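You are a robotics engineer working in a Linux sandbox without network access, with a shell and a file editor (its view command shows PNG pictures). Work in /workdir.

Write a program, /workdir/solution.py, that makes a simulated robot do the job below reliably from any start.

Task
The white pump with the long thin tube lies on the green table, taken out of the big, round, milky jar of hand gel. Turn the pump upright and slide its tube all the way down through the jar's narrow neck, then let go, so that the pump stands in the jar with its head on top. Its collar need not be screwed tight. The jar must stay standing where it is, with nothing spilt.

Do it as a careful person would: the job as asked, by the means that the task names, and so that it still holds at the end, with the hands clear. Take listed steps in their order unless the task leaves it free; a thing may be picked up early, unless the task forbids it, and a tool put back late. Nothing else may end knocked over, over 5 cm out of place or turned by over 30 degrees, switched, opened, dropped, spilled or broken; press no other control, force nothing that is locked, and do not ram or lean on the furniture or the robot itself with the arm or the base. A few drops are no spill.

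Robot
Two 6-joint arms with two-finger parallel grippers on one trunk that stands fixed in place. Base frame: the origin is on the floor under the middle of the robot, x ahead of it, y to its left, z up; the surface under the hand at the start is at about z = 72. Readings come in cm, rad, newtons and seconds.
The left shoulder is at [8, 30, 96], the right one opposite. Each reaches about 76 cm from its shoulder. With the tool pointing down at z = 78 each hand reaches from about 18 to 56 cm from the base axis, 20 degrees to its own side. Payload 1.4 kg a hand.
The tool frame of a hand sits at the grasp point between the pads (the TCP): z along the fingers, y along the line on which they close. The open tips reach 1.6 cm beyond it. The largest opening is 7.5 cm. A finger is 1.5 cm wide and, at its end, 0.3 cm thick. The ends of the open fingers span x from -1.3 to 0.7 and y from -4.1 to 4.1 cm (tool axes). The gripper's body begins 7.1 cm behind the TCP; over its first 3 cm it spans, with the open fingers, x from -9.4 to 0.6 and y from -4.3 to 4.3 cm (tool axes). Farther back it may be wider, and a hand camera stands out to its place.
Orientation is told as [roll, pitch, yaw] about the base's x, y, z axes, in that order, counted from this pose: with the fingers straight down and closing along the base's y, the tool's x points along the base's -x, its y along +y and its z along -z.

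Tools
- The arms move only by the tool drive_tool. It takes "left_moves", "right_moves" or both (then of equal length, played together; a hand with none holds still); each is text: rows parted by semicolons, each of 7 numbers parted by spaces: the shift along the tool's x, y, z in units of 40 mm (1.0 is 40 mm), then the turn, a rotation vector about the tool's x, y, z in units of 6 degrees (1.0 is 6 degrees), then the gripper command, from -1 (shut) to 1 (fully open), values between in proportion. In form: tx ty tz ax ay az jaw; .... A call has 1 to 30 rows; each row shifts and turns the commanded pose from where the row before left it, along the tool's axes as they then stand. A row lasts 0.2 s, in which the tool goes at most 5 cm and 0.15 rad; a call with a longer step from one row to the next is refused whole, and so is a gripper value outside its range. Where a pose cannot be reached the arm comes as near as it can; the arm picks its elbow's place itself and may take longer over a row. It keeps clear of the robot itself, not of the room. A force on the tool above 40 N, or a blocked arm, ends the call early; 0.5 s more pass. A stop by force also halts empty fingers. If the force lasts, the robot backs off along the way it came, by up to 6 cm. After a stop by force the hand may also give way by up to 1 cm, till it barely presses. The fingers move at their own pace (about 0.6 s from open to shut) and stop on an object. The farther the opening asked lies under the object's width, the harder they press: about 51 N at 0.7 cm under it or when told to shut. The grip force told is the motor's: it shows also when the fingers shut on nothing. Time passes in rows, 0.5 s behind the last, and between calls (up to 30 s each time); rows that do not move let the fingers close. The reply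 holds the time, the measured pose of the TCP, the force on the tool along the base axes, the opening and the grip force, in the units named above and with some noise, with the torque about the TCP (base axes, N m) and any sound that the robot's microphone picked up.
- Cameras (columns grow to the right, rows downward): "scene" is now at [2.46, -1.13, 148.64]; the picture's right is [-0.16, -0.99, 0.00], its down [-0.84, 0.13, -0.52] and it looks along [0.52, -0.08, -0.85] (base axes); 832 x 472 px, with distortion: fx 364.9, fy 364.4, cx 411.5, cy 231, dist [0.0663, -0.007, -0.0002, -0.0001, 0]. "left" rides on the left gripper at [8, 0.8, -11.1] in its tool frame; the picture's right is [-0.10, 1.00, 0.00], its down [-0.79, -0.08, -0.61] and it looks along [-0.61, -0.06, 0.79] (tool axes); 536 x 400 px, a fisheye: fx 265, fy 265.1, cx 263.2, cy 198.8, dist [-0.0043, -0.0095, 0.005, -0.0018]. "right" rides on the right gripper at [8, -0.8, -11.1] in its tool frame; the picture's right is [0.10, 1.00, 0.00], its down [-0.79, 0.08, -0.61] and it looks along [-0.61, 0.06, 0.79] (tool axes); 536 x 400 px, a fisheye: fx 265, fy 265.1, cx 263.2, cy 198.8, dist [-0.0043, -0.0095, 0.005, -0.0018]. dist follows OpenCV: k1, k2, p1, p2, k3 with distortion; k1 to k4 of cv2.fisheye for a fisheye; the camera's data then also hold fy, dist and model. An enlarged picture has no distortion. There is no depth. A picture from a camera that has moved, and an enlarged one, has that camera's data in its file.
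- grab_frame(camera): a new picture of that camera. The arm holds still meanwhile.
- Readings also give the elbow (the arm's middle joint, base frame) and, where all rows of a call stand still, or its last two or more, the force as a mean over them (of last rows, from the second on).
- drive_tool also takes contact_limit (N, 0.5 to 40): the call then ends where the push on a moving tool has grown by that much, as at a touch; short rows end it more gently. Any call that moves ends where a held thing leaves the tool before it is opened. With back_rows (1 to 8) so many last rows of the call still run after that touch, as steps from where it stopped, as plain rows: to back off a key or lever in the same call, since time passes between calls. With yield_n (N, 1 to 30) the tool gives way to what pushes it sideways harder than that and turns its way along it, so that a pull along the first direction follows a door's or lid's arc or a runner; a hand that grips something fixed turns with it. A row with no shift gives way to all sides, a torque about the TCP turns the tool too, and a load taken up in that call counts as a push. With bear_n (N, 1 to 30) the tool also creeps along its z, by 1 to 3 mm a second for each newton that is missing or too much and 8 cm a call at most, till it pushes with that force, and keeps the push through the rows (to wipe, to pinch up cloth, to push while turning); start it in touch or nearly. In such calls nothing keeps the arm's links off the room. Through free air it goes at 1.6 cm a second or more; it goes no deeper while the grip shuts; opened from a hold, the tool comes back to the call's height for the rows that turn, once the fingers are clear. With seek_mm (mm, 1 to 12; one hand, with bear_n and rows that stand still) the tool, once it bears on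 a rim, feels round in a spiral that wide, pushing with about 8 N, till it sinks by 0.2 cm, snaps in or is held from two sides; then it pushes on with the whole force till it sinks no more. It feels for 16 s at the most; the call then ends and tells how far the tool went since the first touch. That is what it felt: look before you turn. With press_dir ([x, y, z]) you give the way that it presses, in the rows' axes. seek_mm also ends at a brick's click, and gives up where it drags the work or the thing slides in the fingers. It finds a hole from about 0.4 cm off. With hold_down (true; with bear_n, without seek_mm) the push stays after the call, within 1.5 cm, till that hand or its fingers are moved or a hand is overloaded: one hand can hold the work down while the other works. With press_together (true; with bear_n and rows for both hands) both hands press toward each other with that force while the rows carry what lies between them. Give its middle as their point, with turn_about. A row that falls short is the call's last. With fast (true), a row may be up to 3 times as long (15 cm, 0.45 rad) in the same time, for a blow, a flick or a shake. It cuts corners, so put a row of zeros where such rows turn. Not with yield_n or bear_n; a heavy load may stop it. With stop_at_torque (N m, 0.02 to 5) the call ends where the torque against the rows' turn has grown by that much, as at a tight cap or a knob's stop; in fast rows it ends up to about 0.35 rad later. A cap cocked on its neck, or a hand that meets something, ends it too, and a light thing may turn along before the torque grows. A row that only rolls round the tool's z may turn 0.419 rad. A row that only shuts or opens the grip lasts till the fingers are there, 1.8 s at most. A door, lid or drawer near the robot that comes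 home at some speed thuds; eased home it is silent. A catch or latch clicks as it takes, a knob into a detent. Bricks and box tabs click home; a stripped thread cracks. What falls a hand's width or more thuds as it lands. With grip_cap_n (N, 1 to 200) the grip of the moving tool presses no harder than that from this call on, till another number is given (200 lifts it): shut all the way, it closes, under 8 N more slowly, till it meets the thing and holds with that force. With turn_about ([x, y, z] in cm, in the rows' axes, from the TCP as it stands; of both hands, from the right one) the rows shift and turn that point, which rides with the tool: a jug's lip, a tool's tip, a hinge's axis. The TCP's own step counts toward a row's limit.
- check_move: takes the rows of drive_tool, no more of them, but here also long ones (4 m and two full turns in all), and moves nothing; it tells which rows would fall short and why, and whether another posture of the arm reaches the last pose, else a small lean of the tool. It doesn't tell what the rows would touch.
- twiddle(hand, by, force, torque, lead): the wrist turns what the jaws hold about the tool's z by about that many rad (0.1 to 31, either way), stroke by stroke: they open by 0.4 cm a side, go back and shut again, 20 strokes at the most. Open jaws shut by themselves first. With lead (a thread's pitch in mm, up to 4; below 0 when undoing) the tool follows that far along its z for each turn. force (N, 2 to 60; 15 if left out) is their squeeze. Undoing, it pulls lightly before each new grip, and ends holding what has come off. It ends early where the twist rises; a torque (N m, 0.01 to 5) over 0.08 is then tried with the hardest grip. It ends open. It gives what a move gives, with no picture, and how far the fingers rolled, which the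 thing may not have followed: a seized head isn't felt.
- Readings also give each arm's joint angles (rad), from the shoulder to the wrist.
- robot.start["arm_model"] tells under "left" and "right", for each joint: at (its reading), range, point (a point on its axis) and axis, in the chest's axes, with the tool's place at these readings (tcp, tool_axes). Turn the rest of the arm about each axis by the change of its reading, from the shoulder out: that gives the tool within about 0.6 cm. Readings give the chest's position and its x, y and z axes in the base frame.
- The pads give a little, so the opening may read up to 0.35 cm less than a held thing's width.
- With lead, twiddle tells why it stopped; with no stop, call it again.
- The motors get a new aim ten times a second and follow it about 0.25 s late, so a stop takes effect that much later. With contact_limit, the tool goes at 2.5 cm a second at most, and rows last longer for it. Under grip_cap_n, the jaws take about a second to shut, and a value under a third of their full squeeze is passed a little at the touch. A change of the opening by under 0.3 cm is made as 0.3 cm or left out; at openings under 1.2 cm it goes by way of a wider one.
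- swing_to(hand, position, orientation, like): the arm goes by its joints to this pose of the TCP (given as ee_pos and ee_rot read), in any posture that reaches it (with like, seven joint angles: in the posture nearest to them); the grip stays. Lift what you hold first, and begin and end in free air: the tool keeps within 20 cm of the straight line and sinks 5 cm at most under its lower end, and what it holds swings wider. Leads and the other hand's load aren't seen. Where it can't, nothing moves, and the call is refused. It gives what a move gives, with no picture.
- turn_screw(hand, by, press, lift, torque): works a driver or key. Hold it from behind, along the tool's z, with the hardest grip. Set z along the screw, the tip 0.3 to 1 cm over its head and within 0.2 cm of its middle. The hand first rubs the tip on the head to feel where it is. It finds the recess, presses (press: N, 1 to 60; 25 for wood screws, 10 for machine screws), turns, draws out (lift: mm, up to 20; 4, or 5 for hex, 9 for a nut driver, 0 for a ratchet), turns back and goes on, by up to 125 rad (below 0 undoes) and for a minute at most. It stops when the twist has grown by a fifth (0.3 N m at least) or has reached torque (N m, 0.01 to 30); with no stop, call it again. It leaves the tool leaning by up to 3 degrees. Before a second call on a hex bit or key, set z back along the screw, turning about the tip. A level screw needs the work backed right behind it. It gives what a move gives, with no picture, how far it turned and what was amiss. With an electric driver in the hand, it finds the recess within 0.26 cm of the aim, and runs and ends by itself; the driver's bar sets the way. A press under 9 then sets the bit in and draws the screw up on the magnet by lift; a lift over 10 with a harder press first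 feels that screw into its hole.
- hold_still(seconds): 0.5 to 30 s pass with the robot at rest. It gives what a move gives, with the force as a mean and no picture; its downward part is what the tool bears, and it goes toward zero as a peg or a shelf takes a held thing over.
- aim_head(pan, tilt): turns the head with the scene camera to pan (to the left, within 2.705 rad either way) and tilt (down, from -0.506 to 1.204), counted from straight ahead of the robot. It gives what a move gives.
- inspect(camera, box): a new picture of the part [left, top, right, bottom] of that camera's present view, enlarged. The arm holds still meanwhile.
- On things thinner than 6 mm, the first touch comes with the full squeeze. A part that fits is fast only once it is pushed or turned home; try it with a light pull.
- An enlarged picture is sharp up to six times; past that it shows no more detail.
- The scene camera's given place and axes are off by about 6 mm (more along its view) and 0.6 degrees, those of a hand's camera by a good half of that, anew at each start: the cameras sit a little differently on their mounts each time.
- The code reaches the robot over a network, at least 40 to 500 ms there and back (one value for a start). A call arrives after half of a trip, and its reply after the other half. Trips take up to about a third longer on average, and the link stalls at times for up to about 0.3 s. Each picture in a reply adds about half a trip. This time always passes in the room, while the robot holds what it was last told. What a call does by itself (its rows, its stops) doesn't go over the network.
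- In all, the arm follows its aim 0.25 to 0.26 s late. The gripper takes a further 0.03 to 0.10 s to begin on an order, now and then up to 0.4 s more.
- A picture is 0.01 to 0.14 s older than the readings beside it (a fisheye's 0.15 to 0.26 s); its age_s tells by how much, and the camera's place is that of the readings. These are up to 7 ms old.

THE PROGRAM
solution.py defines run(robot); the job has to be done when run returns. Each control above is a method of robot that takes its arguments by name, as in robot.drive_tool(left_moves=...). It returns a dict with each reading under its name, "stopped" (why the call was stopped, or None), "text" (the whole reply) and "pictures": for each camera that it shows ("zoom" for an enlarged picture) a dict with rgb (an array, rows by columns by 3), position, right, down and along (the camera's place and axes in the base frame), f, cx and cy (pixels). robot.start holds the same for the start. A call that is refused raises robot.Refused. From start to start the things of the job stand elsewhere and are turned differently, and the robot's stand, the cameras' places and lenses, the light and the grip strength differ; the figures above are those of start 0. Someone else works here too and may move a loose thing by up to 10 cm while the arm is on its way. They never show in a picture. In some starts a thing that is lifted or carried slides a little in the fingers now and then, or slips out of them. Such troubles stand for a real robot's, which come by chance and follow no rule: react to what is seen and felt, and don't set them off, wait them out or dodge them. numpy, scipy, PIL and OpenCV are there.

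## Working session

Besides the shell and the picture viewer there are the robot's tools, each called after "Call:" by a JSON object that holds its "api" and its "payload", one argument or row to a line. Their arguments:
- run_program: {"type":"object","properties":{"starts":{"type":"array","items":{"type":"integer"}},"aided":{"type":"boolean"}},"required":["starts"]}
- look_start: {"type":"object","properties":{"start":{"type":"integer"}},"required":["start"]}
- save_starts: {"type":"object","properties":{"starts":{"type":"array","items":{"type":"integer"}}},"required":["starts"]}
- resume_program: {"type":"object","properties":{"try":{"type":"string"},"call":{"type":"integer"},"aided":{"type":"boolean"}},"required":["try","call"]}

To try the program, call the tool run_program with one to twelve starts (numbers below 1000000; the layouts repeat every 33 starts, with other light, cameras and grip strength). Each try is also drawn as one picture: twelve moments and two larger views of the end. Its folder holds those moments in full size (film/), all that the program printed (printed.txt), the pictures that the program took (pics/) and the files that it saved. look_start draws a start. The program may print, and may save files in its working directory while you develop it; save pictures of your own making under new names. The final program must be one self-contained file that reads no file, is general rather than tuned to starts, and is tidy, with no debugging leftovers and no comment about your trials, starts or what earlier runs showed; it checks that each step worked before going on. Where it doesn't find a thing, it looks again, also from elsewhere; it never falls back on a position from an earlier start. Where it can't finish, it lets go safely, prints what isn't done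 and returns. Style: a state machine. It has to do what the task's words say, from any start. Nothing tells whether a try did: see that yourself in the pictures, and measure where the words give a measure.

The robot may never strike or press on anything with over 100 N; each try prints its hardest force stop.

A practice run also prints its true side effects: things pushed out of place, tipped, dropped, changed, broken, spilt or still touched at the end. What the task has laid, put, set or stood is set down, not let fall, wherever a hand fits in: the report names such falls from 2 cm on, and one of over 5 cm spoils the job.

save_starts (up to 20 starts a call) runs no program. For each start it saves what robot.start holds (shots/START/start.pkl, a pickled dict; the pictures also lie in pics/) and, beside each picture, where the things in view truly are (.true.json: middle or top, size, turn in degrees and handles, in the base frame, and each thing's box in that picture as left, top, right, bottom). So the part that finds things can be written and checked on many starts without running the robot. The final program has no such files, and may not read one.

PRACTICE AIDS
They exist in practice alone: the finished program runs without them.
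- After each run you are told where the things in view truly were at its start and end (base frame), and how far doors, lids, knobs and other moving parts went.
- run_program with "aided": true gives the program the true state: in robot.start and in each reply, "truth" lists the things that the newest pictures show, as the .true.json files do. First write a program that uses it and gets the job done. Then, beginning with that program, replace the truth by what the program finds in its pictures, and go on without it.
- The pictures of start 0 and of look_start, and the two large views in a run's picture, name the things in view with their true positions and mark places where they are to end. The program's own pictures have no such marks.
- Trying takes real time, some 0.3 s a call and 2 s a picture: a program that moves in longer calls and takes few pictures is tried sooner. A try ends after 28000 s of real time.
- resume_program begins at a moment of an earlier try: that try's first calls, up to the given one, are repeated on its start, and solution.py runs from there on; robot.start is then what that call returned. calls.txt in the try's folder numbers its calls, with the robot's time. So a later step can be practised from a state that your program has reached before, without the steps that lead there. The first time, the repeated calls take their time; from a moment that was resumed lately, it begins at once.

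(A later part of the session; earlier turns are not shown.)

```bash
cd /workdir && for s in 121 126; do echo "== $s"; tail -42 runs/030_start$s/calls.txt | cut -c1-140; done; echo == 129; sed -n 1,30p runs/030_start129/calls.txt | cut -c1-120
```

```text
== 121
45 68.5 s drive_tool
46 68.7 s inspect
47 69.2 s inspect
48 71.5 s drive_tool
49 71.7 s inspect
50 72.2 s inspect
51 74.9 s drive_tool
52 75.8 s drive_tool
53 76.0 s inspect
54 76.5 s inspect
55 79.2 s drive_tool
56 80.1 s drive_tool
57 80.3 s inspect
58 80.8 s inspect
59 83.3 s drive_tool
60 83.5 s inspect
61 84.0 s inspect
62 85.6 s drive_tool
63 86.5 s drive_tool
64 87.4 s drive_tool
65 88.3 s drive_tool
66 89.2 s drive_tool
67 90.1 s drive_tool
68 91.0 s drive_tool
69 92.0 s drive_tool
70 93.0 s drive_tool
71 93.9 s drive_tool
72 94.8 s drive_tool
73 95.7 s drive_tool
74 96.6 s drive_tool
75 97.6 s drive_tool
76 98.5 s drive_tool
77 98.7 s inspect
78 99.2 s inspect
79 101.7 s drive_tool
80 103.4 s drive_tool
81 106.9 s drive_tool
82 107.8 s drive_tool
83 108.0 s inspect
84 108.6 s inspect
85 114.0 s drive_tool
86 114.9 s drive_tool
== 126
42 61.4 s drive_tool
43 62.4 s drive_tool
44 62.4 s inspect
45 62.8 s inspect
46 65.0 s drive_tool
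47 65.9 s drive_tool
48 66.0 s inspect
49 66.3 s inspect
50 68.9 s drive_tool
51 69.7 s drive_tool
52 69.8 s inspect
53 70.1 s inspect
54 72.5 s drive_tool
55 72.6 s inspect
56 72.9 s inspect
57 75.5 s drive_tool
58 76.3 s drive_tool
59 76.4 s inspect
60 76.8 s inspect
61 78.3 s drive_tool
62 79.1 s drive_tool
63 79.9 s drive_tool
64 80.7 s drive_tool
65 81.4 s drive_tool
66 82.2 s drive_tool
67 83.2 s drive_tool
68 84.0 s drive_tool
69 84.8 s drive_tool
70 85.6 s drive_tool
71 86.4 s drive_tool
72 87.4 s drive_tool
73 88.2 s drive_tool
74 88.3 s inspect
75 88.6 s inspect
76 90.6 s drive_tool
77 92.2 s drive_tool
78 96.9 s drive_tool
79 97.7 s drive_tool
80 97.8 s inspect
81 98.2 s inspect
82 104.2 s drive_tool
83 105.0 s drive_tool
== 129
1 1.6 s drive_tool
2 4.1 s drive_tool
3 5.7 s drive_tool
4 8.4 s drive_tool
5 9.6 s aim_head
6 9.6 s grab_frame
7 10.2 s inspect
8 11.4 s inspect
9 16.9 s drive_tool
10 17.9 s drive_tool
11 17.9 s grab_frame
12 20.2 s drive_tool
13 21.0 s drive_tool
14 21.1 s grab_frame
15 22.6 s drive_tool
16 24.4 s drive_tool
17 25.9 s drive_tool
18 27.5 s drive_tool
19 29.1 s drive_tool
20 33.2 s drive_tool
21 34.0 s drive_tool
22 35.0 s aim_head
23 35.1 s grab_frame
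24 35.6 s inspect
25 36.4 s inspect
26 42.5 s drive_tool
27 43.2 s drive_tool
28 43.3 s grab_frame
29 45.3 s drive_tool
30 46.1 s drive_tool
```

Call:
{"api": "run_program", "payload": {
  "starts": [130,131,132,133,134,135,136,137,138]
}}

```text
start 130: the program ran to its end; ended at 136 s after 93 calls; force stops 0; side effects: none; picture: runs/031_start130/film.png
truly, at the start (base frame, cm): pump collar middle [64.0, 8.2, 75.9], turned 77.0 degrees; hand gel pump jar middle [63.9, -2.6, 81.8], turned -33.0 degrees; measuring jug middle [43.8, -36.8, 79.2], turned -105.0 degrees; spray bottle trigger middle [34.4, -17.4, 94.5], turned to -0.0 degrees (shut 0.0, open 20.0); spray bottle middle [31.8, -14.8, 85.5], turned 135.0 degrees; sixth empty oval bottle press disc middle [46.0, -55.9, 88.2], turned to 0.0 degrees (shut 0.0, open 22.0); white cap middle [46.0, -55.9, 86.8], turned 65.0 degrees; funnel middle [24.0, -46.7, 76.4], turned 165.0 degrees; empty oval bottle middle [46.0, -55.9, 79.7], turned 65.0 degrees; white cap middle [38.9, -62.9, 86.8], turned 58.0 degrees; fourth empty oval bottle press disc middle [52.0, -61.9, 88.2], turned to 0.0 degrees (shut 0.0, open 22.0); white cap middle [52.0, -61.9, 86.8], turned 51.0 degrees; empty oval bottle middle [38.9, -62.9, 79.7], turned 58.0 degrees; empty oval bottle middle [52.0, -61.9, 79.7], turned 51.0 degrees; kitchen scale middle [70.0, -47.4, 72.9], turned 45.0 degrees; hand gel spout middle [73.0, 18.8, 72.8], turned to -0.0 degrees (shut -180.0, open 180.0)
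truly, at the end (base frame, cm): pump collar middle [63.7, -2.7, 82.9], turned -116.0 degrees; hand gel pump jar middle [63.7, -2.7, 81.8], turned -34.0 degrees; sixth empty oval bottle press disc middle [46.0, -55.9, 88.2], turned to 0.0 degrees (shut 0.0, open 22.0); white cap middle [46.0, -55.9, 86.8], turned 65.0 degrees; fifth empty oval bottle press disc middle [38.9, -62.9, 88.2], turned to -0.0 degrees (shut 0.0, open 22.0); white cap middle [38.9, -62.9, 86.8], turned 58.0 degrees; fourth empty oval bottle press disc middle [52.0, -61.9, 88.2], turned to 0.0 degrees (shut 0.0, open 22.0); measuring jug middle [43.8, -36.8, 79.2], turned -105.0 degrees; white cap middle [52.0, -61.9, 86.8], turned 51.0 degrees; third empty oval bottle press disc middle [44.9, -68.9, 88.2], turned to 0.0 degrees (shut 0.0, open 22.0); empty oval bottle middle [46.0, -55.9, 79.7], turned 65.0 degrees; white cap middle [44.9, -68.9, 86.8], turned 44.0 degrees
truly, parts that move: spray bottle trigger turns from 0 (shut) to 20 (open) degrees: -0 at the start, -0 to -0 on the way, -0 at the end; sixth empty oval bottle press disc turns from 0 (shut) to 22 (open) degrees: 0 at the start, 0 to 0 on the way, 0 at the end; fourth empty oval bottle press disc turns from 0 (shut) to 22 (open) degrees: 0 at the start, 0 to 0 on the way, 0 at the end; hand gel spout turns from -180 (shut) to 180 (open) degrees: -0 at the start, -0 to -0 on the way, -0 at the end; second empty oval bottle press disc turns from 0 (shut) to 22 (open) degrees: -0 at the start, -0 to -0 on the way, -0 at the end; fifth empty oval bottle press disc turns from 0 (shut) to 22 (open) degrees: -0 at the start, -0 to -0 on the way, -0 at the end; third empty oval bottle press disc turns from 0 (shut) to 22 (open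) degrees: 0 at the start, 0 to 0 on the way, 0 at the end; hand gel pump slides from 0 (shut) to 25 (open) mm: -0 at the start, -0 to -0 on the way, -0 at the end
Done: the pump stands in the jar.

start 131: the program ran to its end; ended at 119 s after 84 calls; force stops 1, the hardest at 40 N; side effects: none; picture: runs/031_start131/film.png
truly, at the start (base frame, cm): pump collar middle [60.1, 11.4, 75.9], turned 78.0 degrees; hand gel pump jar middle [65.7, -6.2, 81.8], turned 70.0 degrees; measuring jug middle [40.3, -33.2, 79.2], turned -105.0 degrees; sixth empty oval bottle press disc middle [42.4, -52.3, 88.2], turned to 0.0 degrees (shut 0.0, open 22.0); white cap middle [42.4, -52.3, 86.8], turned 65.0 degrees; spray bottle middle [28.3, -11.3, 85.5], turned 135.0 degrees; empty oval bottle middle [42.4, -52.3, 79.7], turned 65.0 degrees; funnel middle [20.5, -43.1, 76.4], turned 165.0 degrees; fourth empty oval bottle press disc middle [48.4, -58.3, 88.2], turned to 0.0 degrees (shut 0.0, open 22.0); white cap middle [48.4, -58.3, 86.8], turned 51.0 degrees; empty oval bottle middle [48.4, -58.3, 79.7], turned 51.0 degrees; empty oval bottle middle [35.4, -59.4, 79.7], turned 58.0 degrees; kitchen scale middle [66.5, -43.8, 72.9], turned 45.0 degrees; hand gel spout middle [69.0, 22.1, 72.8], turned to -0.0 degrees (shut -180.0, open 180.0); empty oval bottle middle [41.4, -65.4, 79.7], turned 44.0 degrees; hand gel pump middle [71.3, 18.1, 73.7], slid to -0.0 (shut 0.0, open 2.5)
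truly, at the end (base frame, cm): pump collar middle [65.5, -6.5, 82.9], turned -170.0 degrees; hand gel pump jar middle [65.5, -6.5, 81.8], turned 71.0 degrees; sixth empty oval bottle press disc middle [42.4, -52.3, 88.2], turned to 0.0 degrees (shut 0.0, open 22.0); white cap middle [42.4, -52.3, 86.8], turned 65.0 degrees; fifth empty oval bottle press disc middle [35.4, -59.4, 88.2], turned to -0.0 degrees (shut 0.0, open 22.0); fourth empty oval bottle press disc middle [48.4, -58.3, 88.2], turned to 0.0 degrees (shut 0.0, open 22.0); white cap middle [35.4, -59.4, 86.8], turned 58.0 degrees; white cap middle [48.4, -58.3, 86.8], turned 51.0 degrees; third empty oval bottle press disc middle [41.4, -65.4, 88.2], turned to 0.0 degrees (shut 0.0, open 22.0); white cap middle [41.4, -65.4, 86.8], turned 44.0 degrees; measuring jug middle [40.3, -33.2, 79.2], turned -105.0 degrees; empty oval bottle middle [42.4, -52.3, 79.7], turned 65.0 degrees; second empty oval bottle press disc middle [54.4, -64.3, 88.2], turned to -0.0 degrees (shut 0.0, open 22.0); white cap middle [54.4, -64.3, 86.8], turned 37.0 degrees; empty oval bottle middle [35.4, -59.4, 79.7], turned 58.0 degrees; empty oval bottle middle [48.4, -58.3, 79.7], turned 51.0 degrees
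truly, parts that move: sixth empty oval bottle press disc turns from 0 (shut) to 22 (open) degrees: 0 at the start, 0 to 0 on the way, 0 at the end; fourth empty oval bottle press disc turns from 0 (shut) to 22 (open) degrees: 0 at the start, 0 to 0 on the way, 0 at the end; hand gel spout turns from -180 (shut) to 180 (open) degrees: -0 at the start, -0 to -0 on the way, -0 at the end; hand gel pump slides from 0 (shut) to 25 (open) mm: -0 at the start, -0 to -0 on the way, -0 at the end; second empty oval bottle press disc turns from 0 (shut) to 22 (open) degrees: -0 at the start, -0 to -0 on the way, -0 at the end; fifth empty oval bottle press disc turns from 0 (shut) to 22 (open) degrees: -0 at the start, -0 to -0 on the way, -0 at the end; third empty oval bottle press disc turns from 0 (shut) to 22 (open) degrees: 0 at the start, 0 to 0 on the way, 0 at the end
Done: the pump stands in the jar.

start 132: the program ran to its end; ended at 161 s after 117 calls; force stops 0; side effects: none; picture: runs/031_start132/film.png
truly, at the start (base frame, cm): pump collar middle [63.9, 8.2, 75.9], turned 78.0 degrees; hand gel pump jar middle [50.3, -5.2, 81.8], turned 22.0 degrees; measuring jug middle [43.8, -36.8, 79.2], turned -105.0 degrees; spray bottle trigger middle [34.4, -17.4, 94.5], turned to -0.0 degrees (shut 0.0, open 20.0); spray bottle middle [31.8, -14.8, 85.5], turned 135.0 degrees; funnel middle [24.0, -46.7, 76.4], turned 165.0 degrees; sixth empty oval bottle press disc middle [46.0, -55.9, 88.2], turned to 0.0 degrees (shut 0.0, open 22.0); white cap middle [46.0, -55.9, 86.8], turned 65.0 degrees; empty oval bottle middle [46.0, -55.9, 79.7], turned 65.0 degrees; fourth empty oval bottle press disc middle [52.0, -61.9, 88.2], turned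 to 0.0 degrees (shut 0.0, open 22.0); empty oval bottle middle [38.9, -62.9, 79.7], turned 58.0 degrees; white cap middle [52.0, -61.9, 86.8], turned 51.0 degrees; empty oval bottle middle [52.0, -61.9, 79.7], turned 51.0 degrees; kitchen scale middle [70.0, -47.4, 72.9], turned 45.0 degrees; hand gel spout middle [72.9, 18.8, 72.8], turned to -0.0 degrees (shut -180.0, open 180.0); empty oval bottle middle [44.9, -68.9, 79.7], turned 44.0 degrees
truly, at the end (base frame, cm): pump collar middle [50.1, -5.2, 82.9], turned -124.0 degrees; hand gel pump jar middle [50.1, -5.2, 81.8], turned 20.0 degrees; spray bottle trigger middle [34.4, -17.4, 94.5], turned to -0.0 degrees (shut 0.0, open 20.0); sixth empty oval bottle press disc middle [46.0, -55.9, 88.2], turned to 0.0 degrees (shut 0.0, open 22.0); white cap middle [46.0, -55.9, 86.8], turned 65.0 degrees; fifth empty oval bottle press disc middle [38.9, -62.9, 88.2], turned to -0.0 degrees (shut 0.0, open 22.0); white cap middle [38.9, -62.9, 86.8], turned 58.0 degrees; fourth empty oval bottle press disc middle [52.0, -61.9, 88.2], turned to 0.0 degrees (shut 0.0, open 22.0); white cap middle [52.0, -61.9, 86.8], turned 51.0 degrees; measuring jug middle [43.8, -36.8, 79.2], turned -105.0 degrees; third empty oval bottle press disc middle [44.9, -68.9, 88.2], turned to 0.0 degrees (shut 0.0, open 22.0); white cap middle [44.9, -68.9, 86.8], turned 44.0 degrees; empty oval bottle middle [46.0, -55.9, 79.7], turned 65.0 degrees; hand gel pump middle [50.1, -5.2, 96.2], slid to -0.0 (shut 0.0, open 2.5)
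truly, parts that move: spray bottle trigger turns from 0 (shut) to 20 (open) degrees: -0 at the start, -0 to -0 on the way, -0 at the end; sixth empty oval bottle press disc turns from 0 (shut) to 22 (open) degrees: 0 at the start, 0 to 0 on the way, 0 at the end; fourth empty oval bottle press disc turns from 0 (shut) to 22 (open) degrees: 0 at the start, 0 to 0 on the way, 0 at the end; hand gel spout turns from -180 (shut) to 180 (open) degrees: -0 at the start, -0.1 to -0 on the way, -0.1 at the end; second empty oval bottle press disc turns from 0 (shut) to 22 (open) degrees: -0 at the start, -0 to -0 on the way, -0 at the end; fifth empty oval bottle press disc turns from 0 (shut) to 22 (open) degrees: -0 at the start, -0 to -0 on the way, -0 at the end; third empty oval bottle press disc turns from 0 (shut) to 22 (open) degrees: 0 at the start, 0 to 0 on the way, 0 at the end; hand gel pump slides from 0 (shut) to 25 (open) mm: -0 at the start, -0 to -0 on the way, -0 at the end
Done: the pump stands in the jar.

start 133: the program ran to its end; ended at 115 s after 92 calls; force stops 0; side effects: none; picture: runs/031_start133/film.png
truly, at the start (base frame, cm): pump collar middle [63.6, 7.9, 75.9], turned 78.0 degrees; hand gel pump jar middle [74.0, -11.6, 81.8], turned 99.0 degrees; measuring jug middle [43.8, -36.8, 79.2], turned -105.0 degrees; spray bottle trigger middle [34.4, -17.4, 94.5], turned to -0.0 degrees (shut 0.0, open 20.0); spray bottle middle [31.8, -14.8, 85.5], turned 135.0 degrees; sixth empty oval bottle press disc middle [46.0, -55.9, 88.2], turned to 0.0 degrees (shut 0.0, open 22.0); white cap middle [46.0, -55.9, 86.8], turned 65.0 degrees; funnel middle [24.0, -46.7, 76.4], turned 165.0 degrees; empty oval bottle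 middle [46.0, -55.9, 79.7], turned 65.0 degrees; fourth empty oval bottle press disc middle [52.0, -61.9, 88.2], turned to 0.0 degrees (shut 0.0, open 22.0); white cap middle [52.0, -61.9, 86.8], turned 51.0 degrees; empty oval bottle middle [38.9, -62.9, 79.7], turned 58.0 degrees; empty oval bottle middle [52.0, -61.9, 79.7], turned 51.0 degrees; kitchen scale middle [70.0, -47.4, 72.9], turned 45.0 degrees; hand gel spout middle [72.5, 18.6, 72.8], turned to -0.0 degrees (shut -180.0, open 180.0); white cap middle [44.9, -68.9, 86.8], turned 44.0 degrees
truly, at the end (base frame, cm): pump collar middle [74.1, -11.7, 82.9], turned 121.0 degrees; hand gel pump jar middle [74.1, -11.7, 81.8], turned 97.0 degrees; sixth empty oval bottle press disc middle [46.0, -55.9, 88.2], turned to 0.0 degrees (shut 0.0, open 22.0); white cap middle [46.0, -55.9, 86.8], turned 65.0 degrees; fifth empty oval bottle press disc middle [38.9, -62.9, 88.2], turned to -0.0 degrees (shut 0.0, open 22.0); white cap middle [38.9, -62.9, 86.8], turned 58.0 degrees; fourth empty oval bottle press disc middle [52.0, -61.9, 88.2], turned to 0.0 degrees (shut 0.0, open 22.0); white cap middle [52.0, -61.9, 86.8], turned 51.0 degrees; measuring jug middle [43.8, -36.8, 79.2], turned -105.0 degrees; third empty oval bottle press disc middle [44.9, -68.9, 88.2], turned to 0.0 degrees (shut 0.0, open 22.0); empty oval bottle middle [46.0, -55.9, 79.7], turned 65.0 degrees; white cap middle [44.9, -68.9, 86.8], turned 44.0 degrees
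truly, parts that move: spray bottle trigger turns from 0 (shut) to 20 (open) degrees: -0 at the start, -0 to -0 on the way, -0 at the end; sixth empty oval bottle press disc turns from 0 (shut) to 22 (open) degrees: 0 at the start, 0 to 0 on the way, 0 at the end; fourth empty oval bottle press disc turns from 0 (shut) to 22 (open) degrees: 0 at the start, 0 to 0 on the way, 0 at the end; hand gel spout turns from -180 (shut) to 180 (open) degrees: -0 at the start, -0 to 0.1 on the way, 0 at the end; second empty oval bottle press disc turns from 0 (shut) to 22 (open) degrees: -0 at the start, -0 to -0 on the way, -0 at the end; fifth empty oval bottle press disc turns from 0 (shut) to 22 (open) degrees: -0 at the start, -0 to -0 on the way, -0 at the end; third empty oval bottle press disc turns from 0 (shut) to 22 (open) degrees: 0 at the start, 0 to 0 on the way, 0 at the end; hand gel pump slides from 0 (shut) to 25 (open) mm: -0 at the start, -0 to -0 on the way, -0 at the end
Done: the pump stands in the jar.

start 134: the program ran to its end; ended at 115 s after 91 calls; force stops 0; side effects: none; picture: runs/031_start134/film.png
truly, at the start (base frame, cm): pump collar middle [60.4, 11.7, 75.9], turned 78.0 degrees; hand gel pump jar middle [57.9, -1.8, 81.8], turned -127.0 degrees; measuring jug middle [40.3, -33.2, 79.2], turned -105.0 degrees; sixth empty oval bottle press disc middle [42.4, -52.3, 88.2], turned to 0.0 degrees (shut 0.0, open 22.0); white cap middle [42.4, -52.3, 86.8], turned 65.0 degrees; spray bottle middle [28.3, -11.3, 85.5], turned 135.0 degrees; empty oval bottle middle [42.4, -52.3, 79.7], turned 65.0 degrees; funnel middle [20.5, -43.1, 76.4], turned 165.0 degrees; fourth empty oval bottle press disc middle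 [48.4, -58.3, 88.2], turned to 0.0 degrees (shut 0.0, open 22.0); white cap middle [48.4, -58.3, 86.8], turned 51.0 degrees; empty oval bottle middle [35.4, -59.4, 79.7], turned 58.0 degrees; empty oval bottle middle [48.4, -58.3, 79.7], turned 51.0 degrees; kitchen scale middle [66.5, -43.8, 72.9], turned 45.0 degrees; hand gel spout middle [69.4, 22.4, 72.8], turned to -0.0 degrees (shut -180.0, open 180.0); empty oval bottle middle [41.4, -65.4, 79.7], turned 44.0 degrees; hand gel pump middle [71.7, 18.4, 73.7], slid to -0.0 (shut 0.0, open 2.5)
truly, at the end (base frame, cm): pump collar middle [57.5, -1.8, 82.9], turned 117.0 degrees; hand gel pump jar middle [57.5, -1.8, 81.8], turned -126.0 degrees; sixth empty oval bottle press disc middle [42.4, -52.3, 88.2], turned to 0.0 degrees (shut 0.0, open 22.0); white cap middle [42.4, -52.3, 86.8], turned 65.0 degrees; fifth empty oval bottle press disc middle [35.4, -59.4, 88.2], turned to -0.0 degrees (shut 0.0, open 22.0); fourth empty oval bottle press disc middle [48.4, -58.3, 88.2], turned to 0.0 degrees (shut 0.0, open 22.0); white cap middle [35.4, -59.4, 86.8], turned 58.0 degrees; white cap middle [48.4, -58.3, 86.8], turned 51.0 degrees; third empty oval bottle press disc middle [41.4, -65.4, 88.2], turned to 0.0 degrees (shut 0.0, open 22.0); white cap middle [41.4, -65.4, 86.8], turned 44.0 degrees; measuring jug middle [40.3, -33.2, 79.2], turned -105.0 degrees; second empty oval bottle press disc middle [54.4, -64.3, 88.2], turned to -0.0 degrees (shut 0.0, open 22.0); empty oval bottle middle [42.4, -52.3, 79.7], turned 65.0 degrees; white cap middle [54.4, -64.3, 86.8], turned 37.0 degrees
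truly, parts that move: sixth empty oval bottle press disc turns from 0 (shut) to 22 (open) degrees: 0 at the start, 0 to 0 on the way, 0 at the end; fourth empty oval bottle press disc turns from 0 (shut) to 22 (open) degrees: 0 at the start, 0 to 0 on the way, 0 at the end; hand gel spout turns from -180 (shut) to 180 (open) degrees: -0 at the start, -0 to -0 on the way, -0 at the end; hand gel pump slides from 0 (shut) to 25 (open) mm: -0 at the start, -0 to -0 on the way, -0 at the end; second empty oval bottle press disc turns from 0 (shut) to 22 (open) degrees: -0 at the start, -0 to -0 on the way, -0 at the end; fifth empty oval bottle press disc turns from 0 (shut) to 22 (open) degrees: -0 at the start, -0 to -0 on the way, -0 at the end; third empty oval bottle press disc turns from 0 (shut) to 22 (open) degrees: 0 at the start, 0 to 0 on the way, 0 at the end; spray bottle trigger turns from 0 (shut) to 20 (open) degrees: -0 at the start, -0 to -0 on the way, -0 at the end
Done: the pump stands in the jar.

start 135: the program ran to its end; ended at 110 s after 90 calls; force stops 0; side effects: none; picture: runs/031_start135/film.png
truly, at the start (base frame, cm): pump collar middle [60.3, 11.9, 75.9], turned 77.0 degrees; hand gel pump jar middle [55.6, -18.2, 81.8], turned -83.0 degrees; measuring jug middle [40.3, -33.2, 79.2], turned -105.0 degrees; sixth empty oval bottle press disc middle [42.4, -52.3, 88.2], turned to 0.0 degrees (shut 0.0, open 22.0); white cap middle [42.4, -52.3, 86.8], turned 65.0 degrees; spray bottle middle [28.3, -11.3, 85.5], turned 135.0 degrees; empty oval bottle middle [42.4, -52.3, 79.7], turned 65.0 degrees; funnel middle [20.5, -43.1, 76.4], turned 165.0 degrees; fourth empty oval bottle press disc middle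 [48.4, -58.3, 88.2], turned to 0.0 degrees (shut 0.0, open 22.0); white cap middle [48.4, -58.3, 86.8], turned 51.0 degrees; empty oval bottle middle [48.4, -58.3, 79.7], turned 51.0 degrees; empty oval bottle middle [35.4, -59.4, 79.7], turned 58.0 degrees; kitchen scale middle [66.5, -43.8, 72.9], turned 45.0 degrees; hand gel spout middle [69.4, 22.4, 72.8], turned to -0.0 degrees (shut -180.0, open 180.0); empty oval bottle middle [41.4, -65.4, 79.7], turned 44.0 degrees; second empty oval bottle press disc middle [54.4, -64.3, 88.2], turned to -0.0 degrees (shut 0.0, open 22.0)
truly, at the end (base frame, cm): pump collar middle [55.0, -18.4, 82.9], turned 134.0 degrees; hand gel pump jar middle [55.0, -18.4, 81.8], turned -81.0 degrees; sixth empty oval bottle press disc middle [42.4, -52.3, 88.2], turned to 0.0 degrees (shut 0.0, open 22.0); white cap middle [42.4, -52.3, 86.8], turned 65.0 degrees; hand gel pump middle [55.0, -18.3, 96.2], slid to -0.0 (shut 0.0, open 2.5); fifth empty oval bottle press disc middle [35.4, -59.4, 88.2], turned to -0.0 degrees (shut 0.0, open 22.0); fourth empty oval bottle press disc middle [48.4, -58.3, 88.2], turned to 0.0 degrees (shut 0.0, open 22.0); white cap middle [35.4, -59.4, 86.8], turned 58.0 degrees; white cap middle [48.4, -58.3, 86.8], turned 51.0 degrees; hand gel spout middle [58.3, -15.1, 96.4], turned to -0.0 degrees (shut -180.0, open 180.0); third empty oval bottle press disc middle [41.4, -65.4, 88.2], turned to 0.0 degrees (shut 0.0, open 22.0); measuring jug middle [40.3, -33.2, 79.2], turned -105.0 degrees; white cap middle [41.4, -65.4, 86.8], turned 44.0 degrees; empty oval bottle middle [42.4, -52.3, 79.7], turned 65.0 degrees; second empty oval bottle press disc middle [54.4, -64.3, 88.2], turned to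 -0.0 degrees (shut 0.0, open 22.0); white cap middle [54.4, -64.3, 86.8], turned 37.0 degrees
truly, parts that move: sixth empty oval bottle press disc turns from 0 (shut) to 22 (open) degrees: 0 at the start, 0 to 0 on the way, 0 at the end; fourth empty oval bottle press disc turns from 0 (shut) to 22 (open) degrees: 0 at the start, 0 to 0 on the way, 0 at the end; hand gel spout turns from -180 (shut) to 180 (open) degrees: -0 at the start, -0 to -0 on the way, -0 at the end; second empty oval bottle press disc turns from 0 (shut) to 22 (open) degrees: -0 at the start, -0 to -0 on the way, -0 at the end; fifth empty oval bottle press disc turns from 0 (shut) to 22 (open) degrees: -0 at the start, -0 to -0 on the way, -0 at the end; third empty oval bottle press disc turns from 0 (shut) to 22 (open) degrees: 0 at the start, 0 to 0 on the way, 0 at the end; hand gel pump slides from 0 (shut) to 25 (open) mm: -0 at the start, -0 to -0 on the way, -0 at the end; spray bottle trigger turns from 0 (shut) to 20 (open) degrees: -0 at the start, -0 to -0 on the way, -0 at the end
Done: the pump stands in the jar.

start 136: the program ran to its end; ended at 127 s after 89 calls; force stops 0; side effects: none; picture: runs/031_start136/film.png
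truly, at the start (base frame, cm): pump collar middle [60.0, 11.9, 75.9], turned 76.0 degrees; hand gel pump jar middle [63.2, -12.2, 81.8], turned -149.0 degrees; measuring jug middle [40.3, -33.2, 79.2], turned -105.0 degrees; sixth empty oval bottle press disc middle [42.4, -52.3, 88.2], turned to 0.0 degrees (shut 0.0, open 22.0); white cap middle [42.4, -52.3, 86.8], turned 65.0 degrees; spray bottle middle [28.3, -11.3, 85.5], turned 135.0 degrees; empty oval bottle middle [42.4, -52.3, 79.7], turned 65.0 degrees; funnel middle [20.5, -43.1, 76.4], turned 165.0 degrees; fourth empty oval bottle press disc middle [48.4, -58.3, 88.2], turned to 0.0 degrees (shut 0.0, open 22.0); white cap middle [48.4, -58.3, 86.8], turned 51.0 degrees; white cap middle [35.4, -59.4, 86.8], turned 58.0 degrees; empty oval bottle middle [48.4, -58.3, 79.7], turned 51.0 degrees; empty oval bottle middle [35.4, -59.4, 79.7], turned 58.0 degrees; kitchen scale middle [66.5, -43.8, 72.9], turned 45.0 degrees; hand gel spout middle [69.3, 22.2, 72.8], turned to -0.0 degrees (shut -180.0, open 180.0); white cap middle [41.4, -65.4, 86.8], turned 44.0 degrees
truly, at the end (base frame, cm): pump collar middle [63.3, -12.0, 82.9], turned 138.0 degrees; hand gel pump jar middle [63.3, -12.0, 81.8], turned -150.0 degrees; sixth empty oval bottle press disc middle [42.4, -52.3, 88.2], turned to 0.0 degrees (shut 0.0, open 22.0); white cap middle [42.4, -52.3, 86.8], turned 65.0 degrees; fifth empty oval bottle press disc middle [35.4, -59.4, 88.2], turned to -0.0 degrees (shut 0.0, open 22.0); fourth empty oval bottle press disc middle [48.4, -58.3, 88.2], turned to 0.0 degrees (shut 0.0, open 22.0); white cap middle [35.4, -59.4, 86.8], turned 58.0 degrees; white cap middle [48.4, -58.3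, 86.8], turned 51.0 degrees; third empty oval bottle press disc middle [41.4, -65.4, 88.2], turned to 0.0 degrees (shut 0.0, open 22.0); white cap middle [41.4, -65.4, 86.8], turned 44.0 degrees; measuring jug middle [40.3, -33.2, 79.2], turned -105.0 degrees; empty oval bottle middle [42.4, -52.3, 79.7], turned 65.0 degrees; second empty oval bottle press disc middle [54.4, -64.3, 88.2], turned to -0.0 degrees (shut 0.0, open 22.0); white cap middle [54.4, -64.3, 86.8], turned 37.0 degrees; hand gel pump middle [63.3, -12.0, 96.2], slid to -0.0 (shut 0.0, open 2.5); empty oval bottle middle [35.4, -59.4, 79.7], turned 58.0 degrees
truly, parts that move: sixth empty oval bottle press disc turns from 0 (shut) to 22 (open) degrees: 0 at the start, 0 to 0 on the way, 0 at the end; fourth empty oval bottle press disc turns from 0 (shut) to 22 (open) degrees: 0 at the start, 0 to 0 on the way, 0 at the end; hand gel spout turns from -180 (shut) to 180 (open) degrees: -0 at the start, -0 to -0 on the way, 0 at the end; second empty oval bottle press disc turns from 0 (shut) to 22 (open) degrees: -0 at the start, -0 to -0 on the way, -0 at the end; fifth empty oval bottle press disc turns from 0 (shut) to 22 (open) degrees: -0 at the start, -0 to -0 on the way, -0 at the end; third empty oval bottle press disc turns from 0 (shut) to 22 (open) degrees: 0 at the start, 0 to 0 on the way, 0 at the end; hand gel pump slides from 0 (shut) to 25 (open) mm: -0 at the start, -0 to -0 on the way, -0 at the end; kitchen scale tare button slides from 0 (shut) to 2 (open) mm: -0 at the start, -0 to -0 on the way, -0 at the end
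Done: the pump stands in the jar.

start 137: the program ran to its end; ended at 126 s after 87 calls; force stops 0; side effects: none; picture: runs/031_start137/film.png
truly, at the start (base frame, cm): pump collar middle [67.4, 11.8, 75.9], turned 78.0 degrees; hand gel pump jar middle [59.8, -8.1, 81.8], turned -81.0 degrees; measuring jug middle [47.4, -33.2, 79.2], turned -105.0 degrees; spray bottle trigger middle [37.9, -13.9, 94.5], turned to -0.0 degrees (shut 0.0, open 20.0); spray bottle middle [35.4, -11.3, 85.5], turned 135.0 degrees; funnel middle [27.6, -43.1, 76.4], turned 165.0 degrees; sixth empty oval bottle press disc middle [49.5, -52.3, 88.2], turned to 0.0 degrees (shut 0.0, open 22.0); white cap middle [49.5, -52.3, 86.8], turned 65.0 degrees; empty oval bottle middle [49.5, -52.3, 79.7], turned 65.0 degrees; fifth empty oval bottle press disc middle [42.4, -59.4, 88.2], turned to -0.0 degrees (shut 0.0, open 22.0); white cap middle [42.4, -59.4, 86.8], turned 58.0 degrees; empty oval bottle middle [42.4, -59.4, 79.7], turned 58.0 degrees; fourth empty oval bottle press disc middle [55.5, -58.3, 88.2], turned to 0.0 degrees (shut 0.0, open 22.0); white cap middle [55.5, -58.3, 86.8], turned 51.0 degrees; empty oval bottle middle [55.5, -58.3, 79.7], turned 51.0 degrees; third empty oval bottle press disc middle [48.4, -65.4, 88.2], turned to 0.0 degrees (shut 0.0, open 22.0)
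truly, at the end (base frame, cm): pump collar middle [59.4, -8.2, 82.9], turned 140.0 degrees; hand gel pump jar middle [59.4, -8.2, 81.8], turned -80.0 degrees; sixth empty oval bottle press disc middle [49.5, -52.3, 88.2], turned to 0.0 degrees (shut 0.0, open 22.0); white cap middle [49.5, -52.3, 86.8], turned 65.0 degrees; spray bottle trigger middle [37.9, -13.9, 94.5], turned to -0.0 degrees (shut 0.0, open 20.0); fifth empty oval bottle press disc middle [42.4, -59.4, 88.2], turned to -0.0 degrees (shut 0.0, open 22.0); white cap middle [42.4, -59.4, 86.8], turned 58.0 degrees; fourth empty oval bottle press disc middle [55.5, -58.3, 88.2], turned to 0.0 degrees (shut 0.0, open 22.0); white cap middle [55.5, -58.3, 86.8], turned 51.0 degrees; third empty oval bottle press disc middle [48.4, -65.4, 88.2], turned to 0.0 degrees (shut 0.0, open 22.0); white cap middle [48.4, -65.4, 86.8], turned 44.0 degrees; measuring jug middle [47.4, -33.2, 79.2], turned -105.0 degrees; empty oval bottle middle [49.5, -52.3, 79.7], turned 65.0 degrees; hand gel pump middle [59.4, -8.2, 96.2], slid to -0.0 (shut 0.0, open 2.5); empty oval bottle middle [42.4, -59.4, 79.7], turned 58.0 degrees; second empty oval bottle press disc middle [61.5, -64.3, 88.2], turned to -0.0 degrees (shut 0.0, open 22.0)
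truly, parts that move: spray bottle trigger turns from 0 (shut) to 20 (open) degrees: -0 at the start, -0 to -0 on the way, -0 at the end; sixth empty oval bottle press disc turns from 0 (shut) to 22 (open) degrees: 0 at the start, 0 to 0 on the way, 0 at the end; fifth empty oval bottle press disc turns from 0 (shut) to 22 (open) degrees: -0 at the start, -0 to -0 on the way, -0 at the end; fourth empty oval bottle press disc turns from 0 (shut) to 22 (open) degrees: 0 at the start, 0 to 0 on the way, 0 at the end; third empty oval bottle press disc turns from 0 (shut) to 22 (open) degrees: 0 at the start, 0 to 0 on the way, 0 at the end; second empty oval bottle press disc turns from 0 (shut) to 22 (open) degrees: -0 at the start, -0 to -0 on the way, -0 at the end; hand gel spout turns from -180 (shut) to 180 (open) degrees: -0 at the start, -0.1 to -0 on the way, -0.1 at the end; hand gel pump slides from 0 (shut) to 25 (open) mm: -0 at the start, -0 to -0 on the way, -0 at the end
Done: the pump stands in the jar.

start 138: the program ran to its end; ended at 106 s after 86 calls; force stops 0; side effects: none; picture: runs/031_start138/film.png
truly, at the start (base frame, cm): pump collar middle [60.3, 11.8, 75.9], turned 77.0 degrees; hand gel pump jar middle [43.5, -1.6, 81.8], turned 138.0 degrees; measuring jug middle [40.3, -33.2, 79.2], turned -105.0 degrees; sixth empty oval bottle press disc middle [42.4, -52.3, 88.2], turned to 0.0 degrees (shut 0.0, open 22.0); white cap middle [42.4, -52.3, 86.8], turned 65.0 degrees; spray bottle middle [28.3, -11.3, 85.5], turned 135.0 degrees; empty oval bottle middle [42.4, -52.3, 79.7], turned 65.0 degrees; funnel middle [20.5, -43.1, 76.4], turned 165.0 degrees; fourth empty oval bottle press disc middle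 [48.4, -58.3, 88.2], turned to 0.0 degrees (shut 0.0, open 22.0); white cap middle [48.4, -58.3, 86.8], turned 51.0 degrees; empty oval bottle middle [48.4, -58.3, 79.7], turned 51.0 degrees; empty oval bottle middle [35.4, -59.4, 79.7], turned 58.0 degrees; kitchen scale middle [66.5, -43.8, 72.9], turned 45.0 degrees; hand gel spout middle [69.3, 22.4, 72.8], turned to -0.0 degrees (shut -180.0, open 180.0); empty oval bottle middle [41.4, -65.4, 79.7], turned 44.0 degrees; hand gel pump middle [71.6, 18.4, 73.7], slid to -0.0 (shut 0.0, open 2.5)
truly, at the end (base frame, cm): pump collar middle [43.3, -1.8, 82.9], turned 169.0 degrees; hand gel pump jar middle [43.3, -1.8, 81.8], turned 138.0 degrees; sixth empty oval bottle press disc middle [42.4, -52.3, 88.2], turned to 0.0 degrees (shut 0.0, open 22.0); white cap middle [42.4, -52.3, 86.8], turned 65.0 degrees; fifth empty oval bottle press disc middle [35.4, -59.4, 88.2], turned to -0.0 degrees (shut 0.0, open 22.0); fourth empty oval bottle press disc middle [48.4, -58.3, 88.2], turned to 0.0 degrees (shut 0.0, open 22.0); spray bottle trigger middle [30.9, -13.9, 94.5], turned to -0.0 degrees (shut 0.0, open 20.0); white cap middle [35.4, -59.4, 86.8], turned 58.0 degrees; white cap middle [48.4, -58.3, 86.8], turned 51.0 degrees; third empty oval bottle press disc middle [41.4, -65.4, 88.2], turned to 0.0 degrees (shut 0.0, open 22.0); white cap middle [41.4, -65.4, 86.8], turned 44.0 degrees; measuring jug middle [40.3, -33.2, 79.2], turned -105.0 degrees; empty oval bottle middle [42.4, -52.3, 79.7], turned 65.0 degrees; second empty oval bottle press disc middle [54.4, -64.3, 88.2], turned to -0.0 degrees (shut 0.0, open 22.0); white cap middle [54.4, -64.3, 86.8], turned 37.0 degrees; hand gel spout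 middle [44.2, 2.7, 96.4], turned to -0.0 degrees (shut -180.0, open 180.0)
truly, parts that move: sixth empty oval bottle press disc turns from 0 (shut) to 22 (open) degrees: 0 at the start, 0 to 0 on the way, 0 at the end; fourth empty oval bottle press disc turns from 0 (shut) to 22 (open) degrees: 0 at the start, 0 to 0 on the way, 0 at the end; hand gel spout turns from -180 (shut) to 180 (open) degrees: -0 at the start, -0 to -0 on the way, -0 at the end; hand gel pump slides from 0 (shut) to 25 (open) mm: -0 at the start, -0 to -0 on the way, -0 at the end; second empty oval bottle press disc turns from 0 (shut) to 22 (open) degrees: -0 at the start, -0 to -0 on the way, -0 at the end; fifth empty oval bottle press disc turns from 0 (shut) to 22 (open) degrees: -0 at the start, -0 to -0 on the way, -0 at the end; third empty oval bottle press disc turns from 0 (shut) to 22 (open) degrees: 0 at the start, 0 to 0 on the way, 0 at the end; spray bottle trigger turns from 0 (shut) to 20 (open) degrees: -0 at the start, -0 to -0 on the way, -0 at the end
Done: the pump stands in the jar.
```

View /workdir/runs/031_start132/film.png

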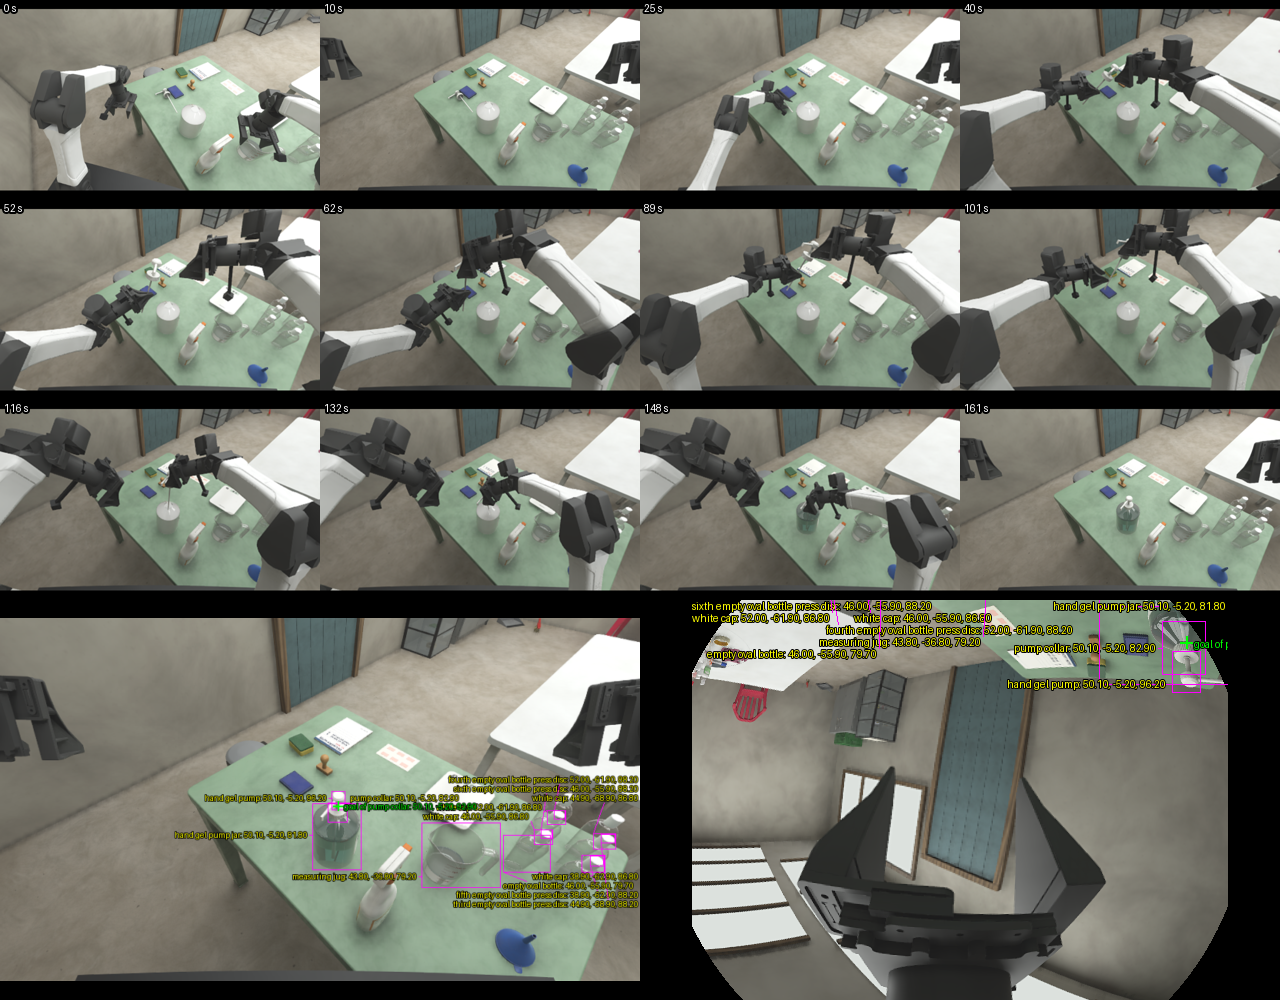

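```bash
cd /workdir && cmp solution.py w/final_029.py && echo unchanged; for d in runs/029_start* runs/030_start* runs/031_start*; do n=$(wc -l < $d/calls.txt); h=$(grep -c aim_head $d/calls.txt); echo "$d calls=$n head_aims=$h $(grep -v '^Done' $d/printed.txt | tr '\n' '|')"; done; cat runs/031_start132/calls.txt | awk '{printf "%s:%s:%s ", $1,$2,substr($4,1,5)}'
```

```text
unchanged
runs/029_start106 calls=85 head_aims=1 
runs/029_start107 calls=86 head_aims=1 
runs/029_start108 calls=84 head_aims=1 
runs/029_start109 calls=92 head_aims=1 
runs/029_start110 calls=85 head_aims=1 
runs/029_start111 calls=92 head_aims=1 
runs/029_start112 calls=85 head_aims=1 
runs/029_start113 calls=86 head_aims=1 
runs/029_start114 calls=87 head_aims=1 
runs/029_start115 calls=87 head_aims=1 
runs/029_start116 calls=92 head_aims=1 
runs/029_start117 calls=114 head_aims=2 
runs/030_start118 calls=87 head_aims=1 
runs/030_start119 calls=90 head_aims=1 
runs/030_start120 calls=90 head_aims=1 
runs/030_start121 calls=86 head_aims=1 
runs/030_start122 calls=87 head_aims=1 
runs/030_start123 calls=94 head_aims=1 
runs/030_start124 calls=85 head_aims=1 
runs/030_start125 calls=88 head_aims=1 
runs/030_start126 calls=83 head_aims=1 
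runs/030_start127 calls=89 head_aims=1 
runs/030_start128 calls=112 head_aims=1 
runs/030_start129 calls=102 head_aims=2 Trouble in the step 'pick': the pump slipped out of the left hand|
runs/031_start130 calls=93 head_aims=1 
runs/031_start131 calls=84 head_aims=1 
runs/031_start132 calls=117 head_aims=1 
runs/031_start133 calls=92 head_aims=1 
runs/031_start134 calls=91 head_aims=1 
runs/031_start135 calls=90 head_aims=1 
runs/031_start136 calls=89 head_aims=1 
runs/031_start137 calls=87 head_aims=1 
runs/031_start138 calls=86 head_aims=1 
1:1.6:drive 2:4.2:drive 3:5.9:drive 4:8.5:drive 5:9.8:aim_h 6:9.9:grab_ 7:10.7:inspe 8:12.4:inspe 9:18.9:drive 10:19.7:drive 11:19.8:grab_ 12:22.2:drive 13:23.1:drive 14:23.2:grab_ 15:25.1:drive 16:26.9:drive 17:28.6:drive 18:34.7:drive 19:35.5:drive 20:39.1:drive 21:40.0:drive 22:40.1:grab_ 23:45.2:drive 24:46.2:drive 25:48.2:drive 26:49.0:drive 27:51.9:drive 28:52.7:drive 29:52.8:grab_ 30:55.8:drive 31:56.6:drive 32:57.4:drive 33:57.5:grab_ 34:59.2:drive 35:60.0:drive 36:60.9:drive 37:61.0:grab_ 38:62.4:drive 39:63.2:drive 40:64.0:drive 41:64.2:grab_ 42:67.0:drive 43:71.3:drive 44:72.1:drive 45:73.8:drive 46:74.6:drive 47:77.6:drive 48:78.4:drive 49:78.5:grab_ 50:89.2:drive 51:90.0:drive 52:90.9:drive 53:91.0:grab_ 54:92.8:drive 55:93.6:drive 56:93.7:grab_ 57:94.9:drive 58:95.7:drive 59:95.8:grab_ 60:97.9:drive 61:99.3:drive 62:100.9:drive 63:101.0:grab_ 64:105.3:drive 65:106.1:drive 66:106.2:inspe 67:108.4:drive 68:109.3:drive 69:109.4:inspe 70:109.8:inspe 71:112.5:drive 72:113.3:drive 73:113.4:inspe 74:113.8:inspe 75:116.0:drive 76:116.9:drive 77:117.0:inspe 78:117.4:inspe 79:120.2:drive 80:121.0:drive 81:121.1:inspe 82:121.5:inspe 83:124.6:drive 84:125.6:drive 85:125.7:inspe 86:126.3:inspe 87:128.7:drive 88:129.5:drive 89:129.6:inspe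 90:130.2:inspe 91:131.7:drive 92:132.5:drive 93:133.3:drive 94:134.1:drive 95:134.9:drive 96:135.7:drive 97:136.5:drive 98:137.3:drive 99:138.2:drive 100:139.0:drive 101:139.8:drive 102:140.6:drive 103:141.4:drive 104:142.2:drive 105:143.1:drive 106:143.9:drive 107:144.7:drive 108:144.8:inspe 109:145.3:inspe 110:147.7:drive 111:149.3:drive 112:152.9:drive 113:153.7:drive 114:153.8:inspe 115:154.3:inspe 116:160.3:drive 117:161.1:drive 
```

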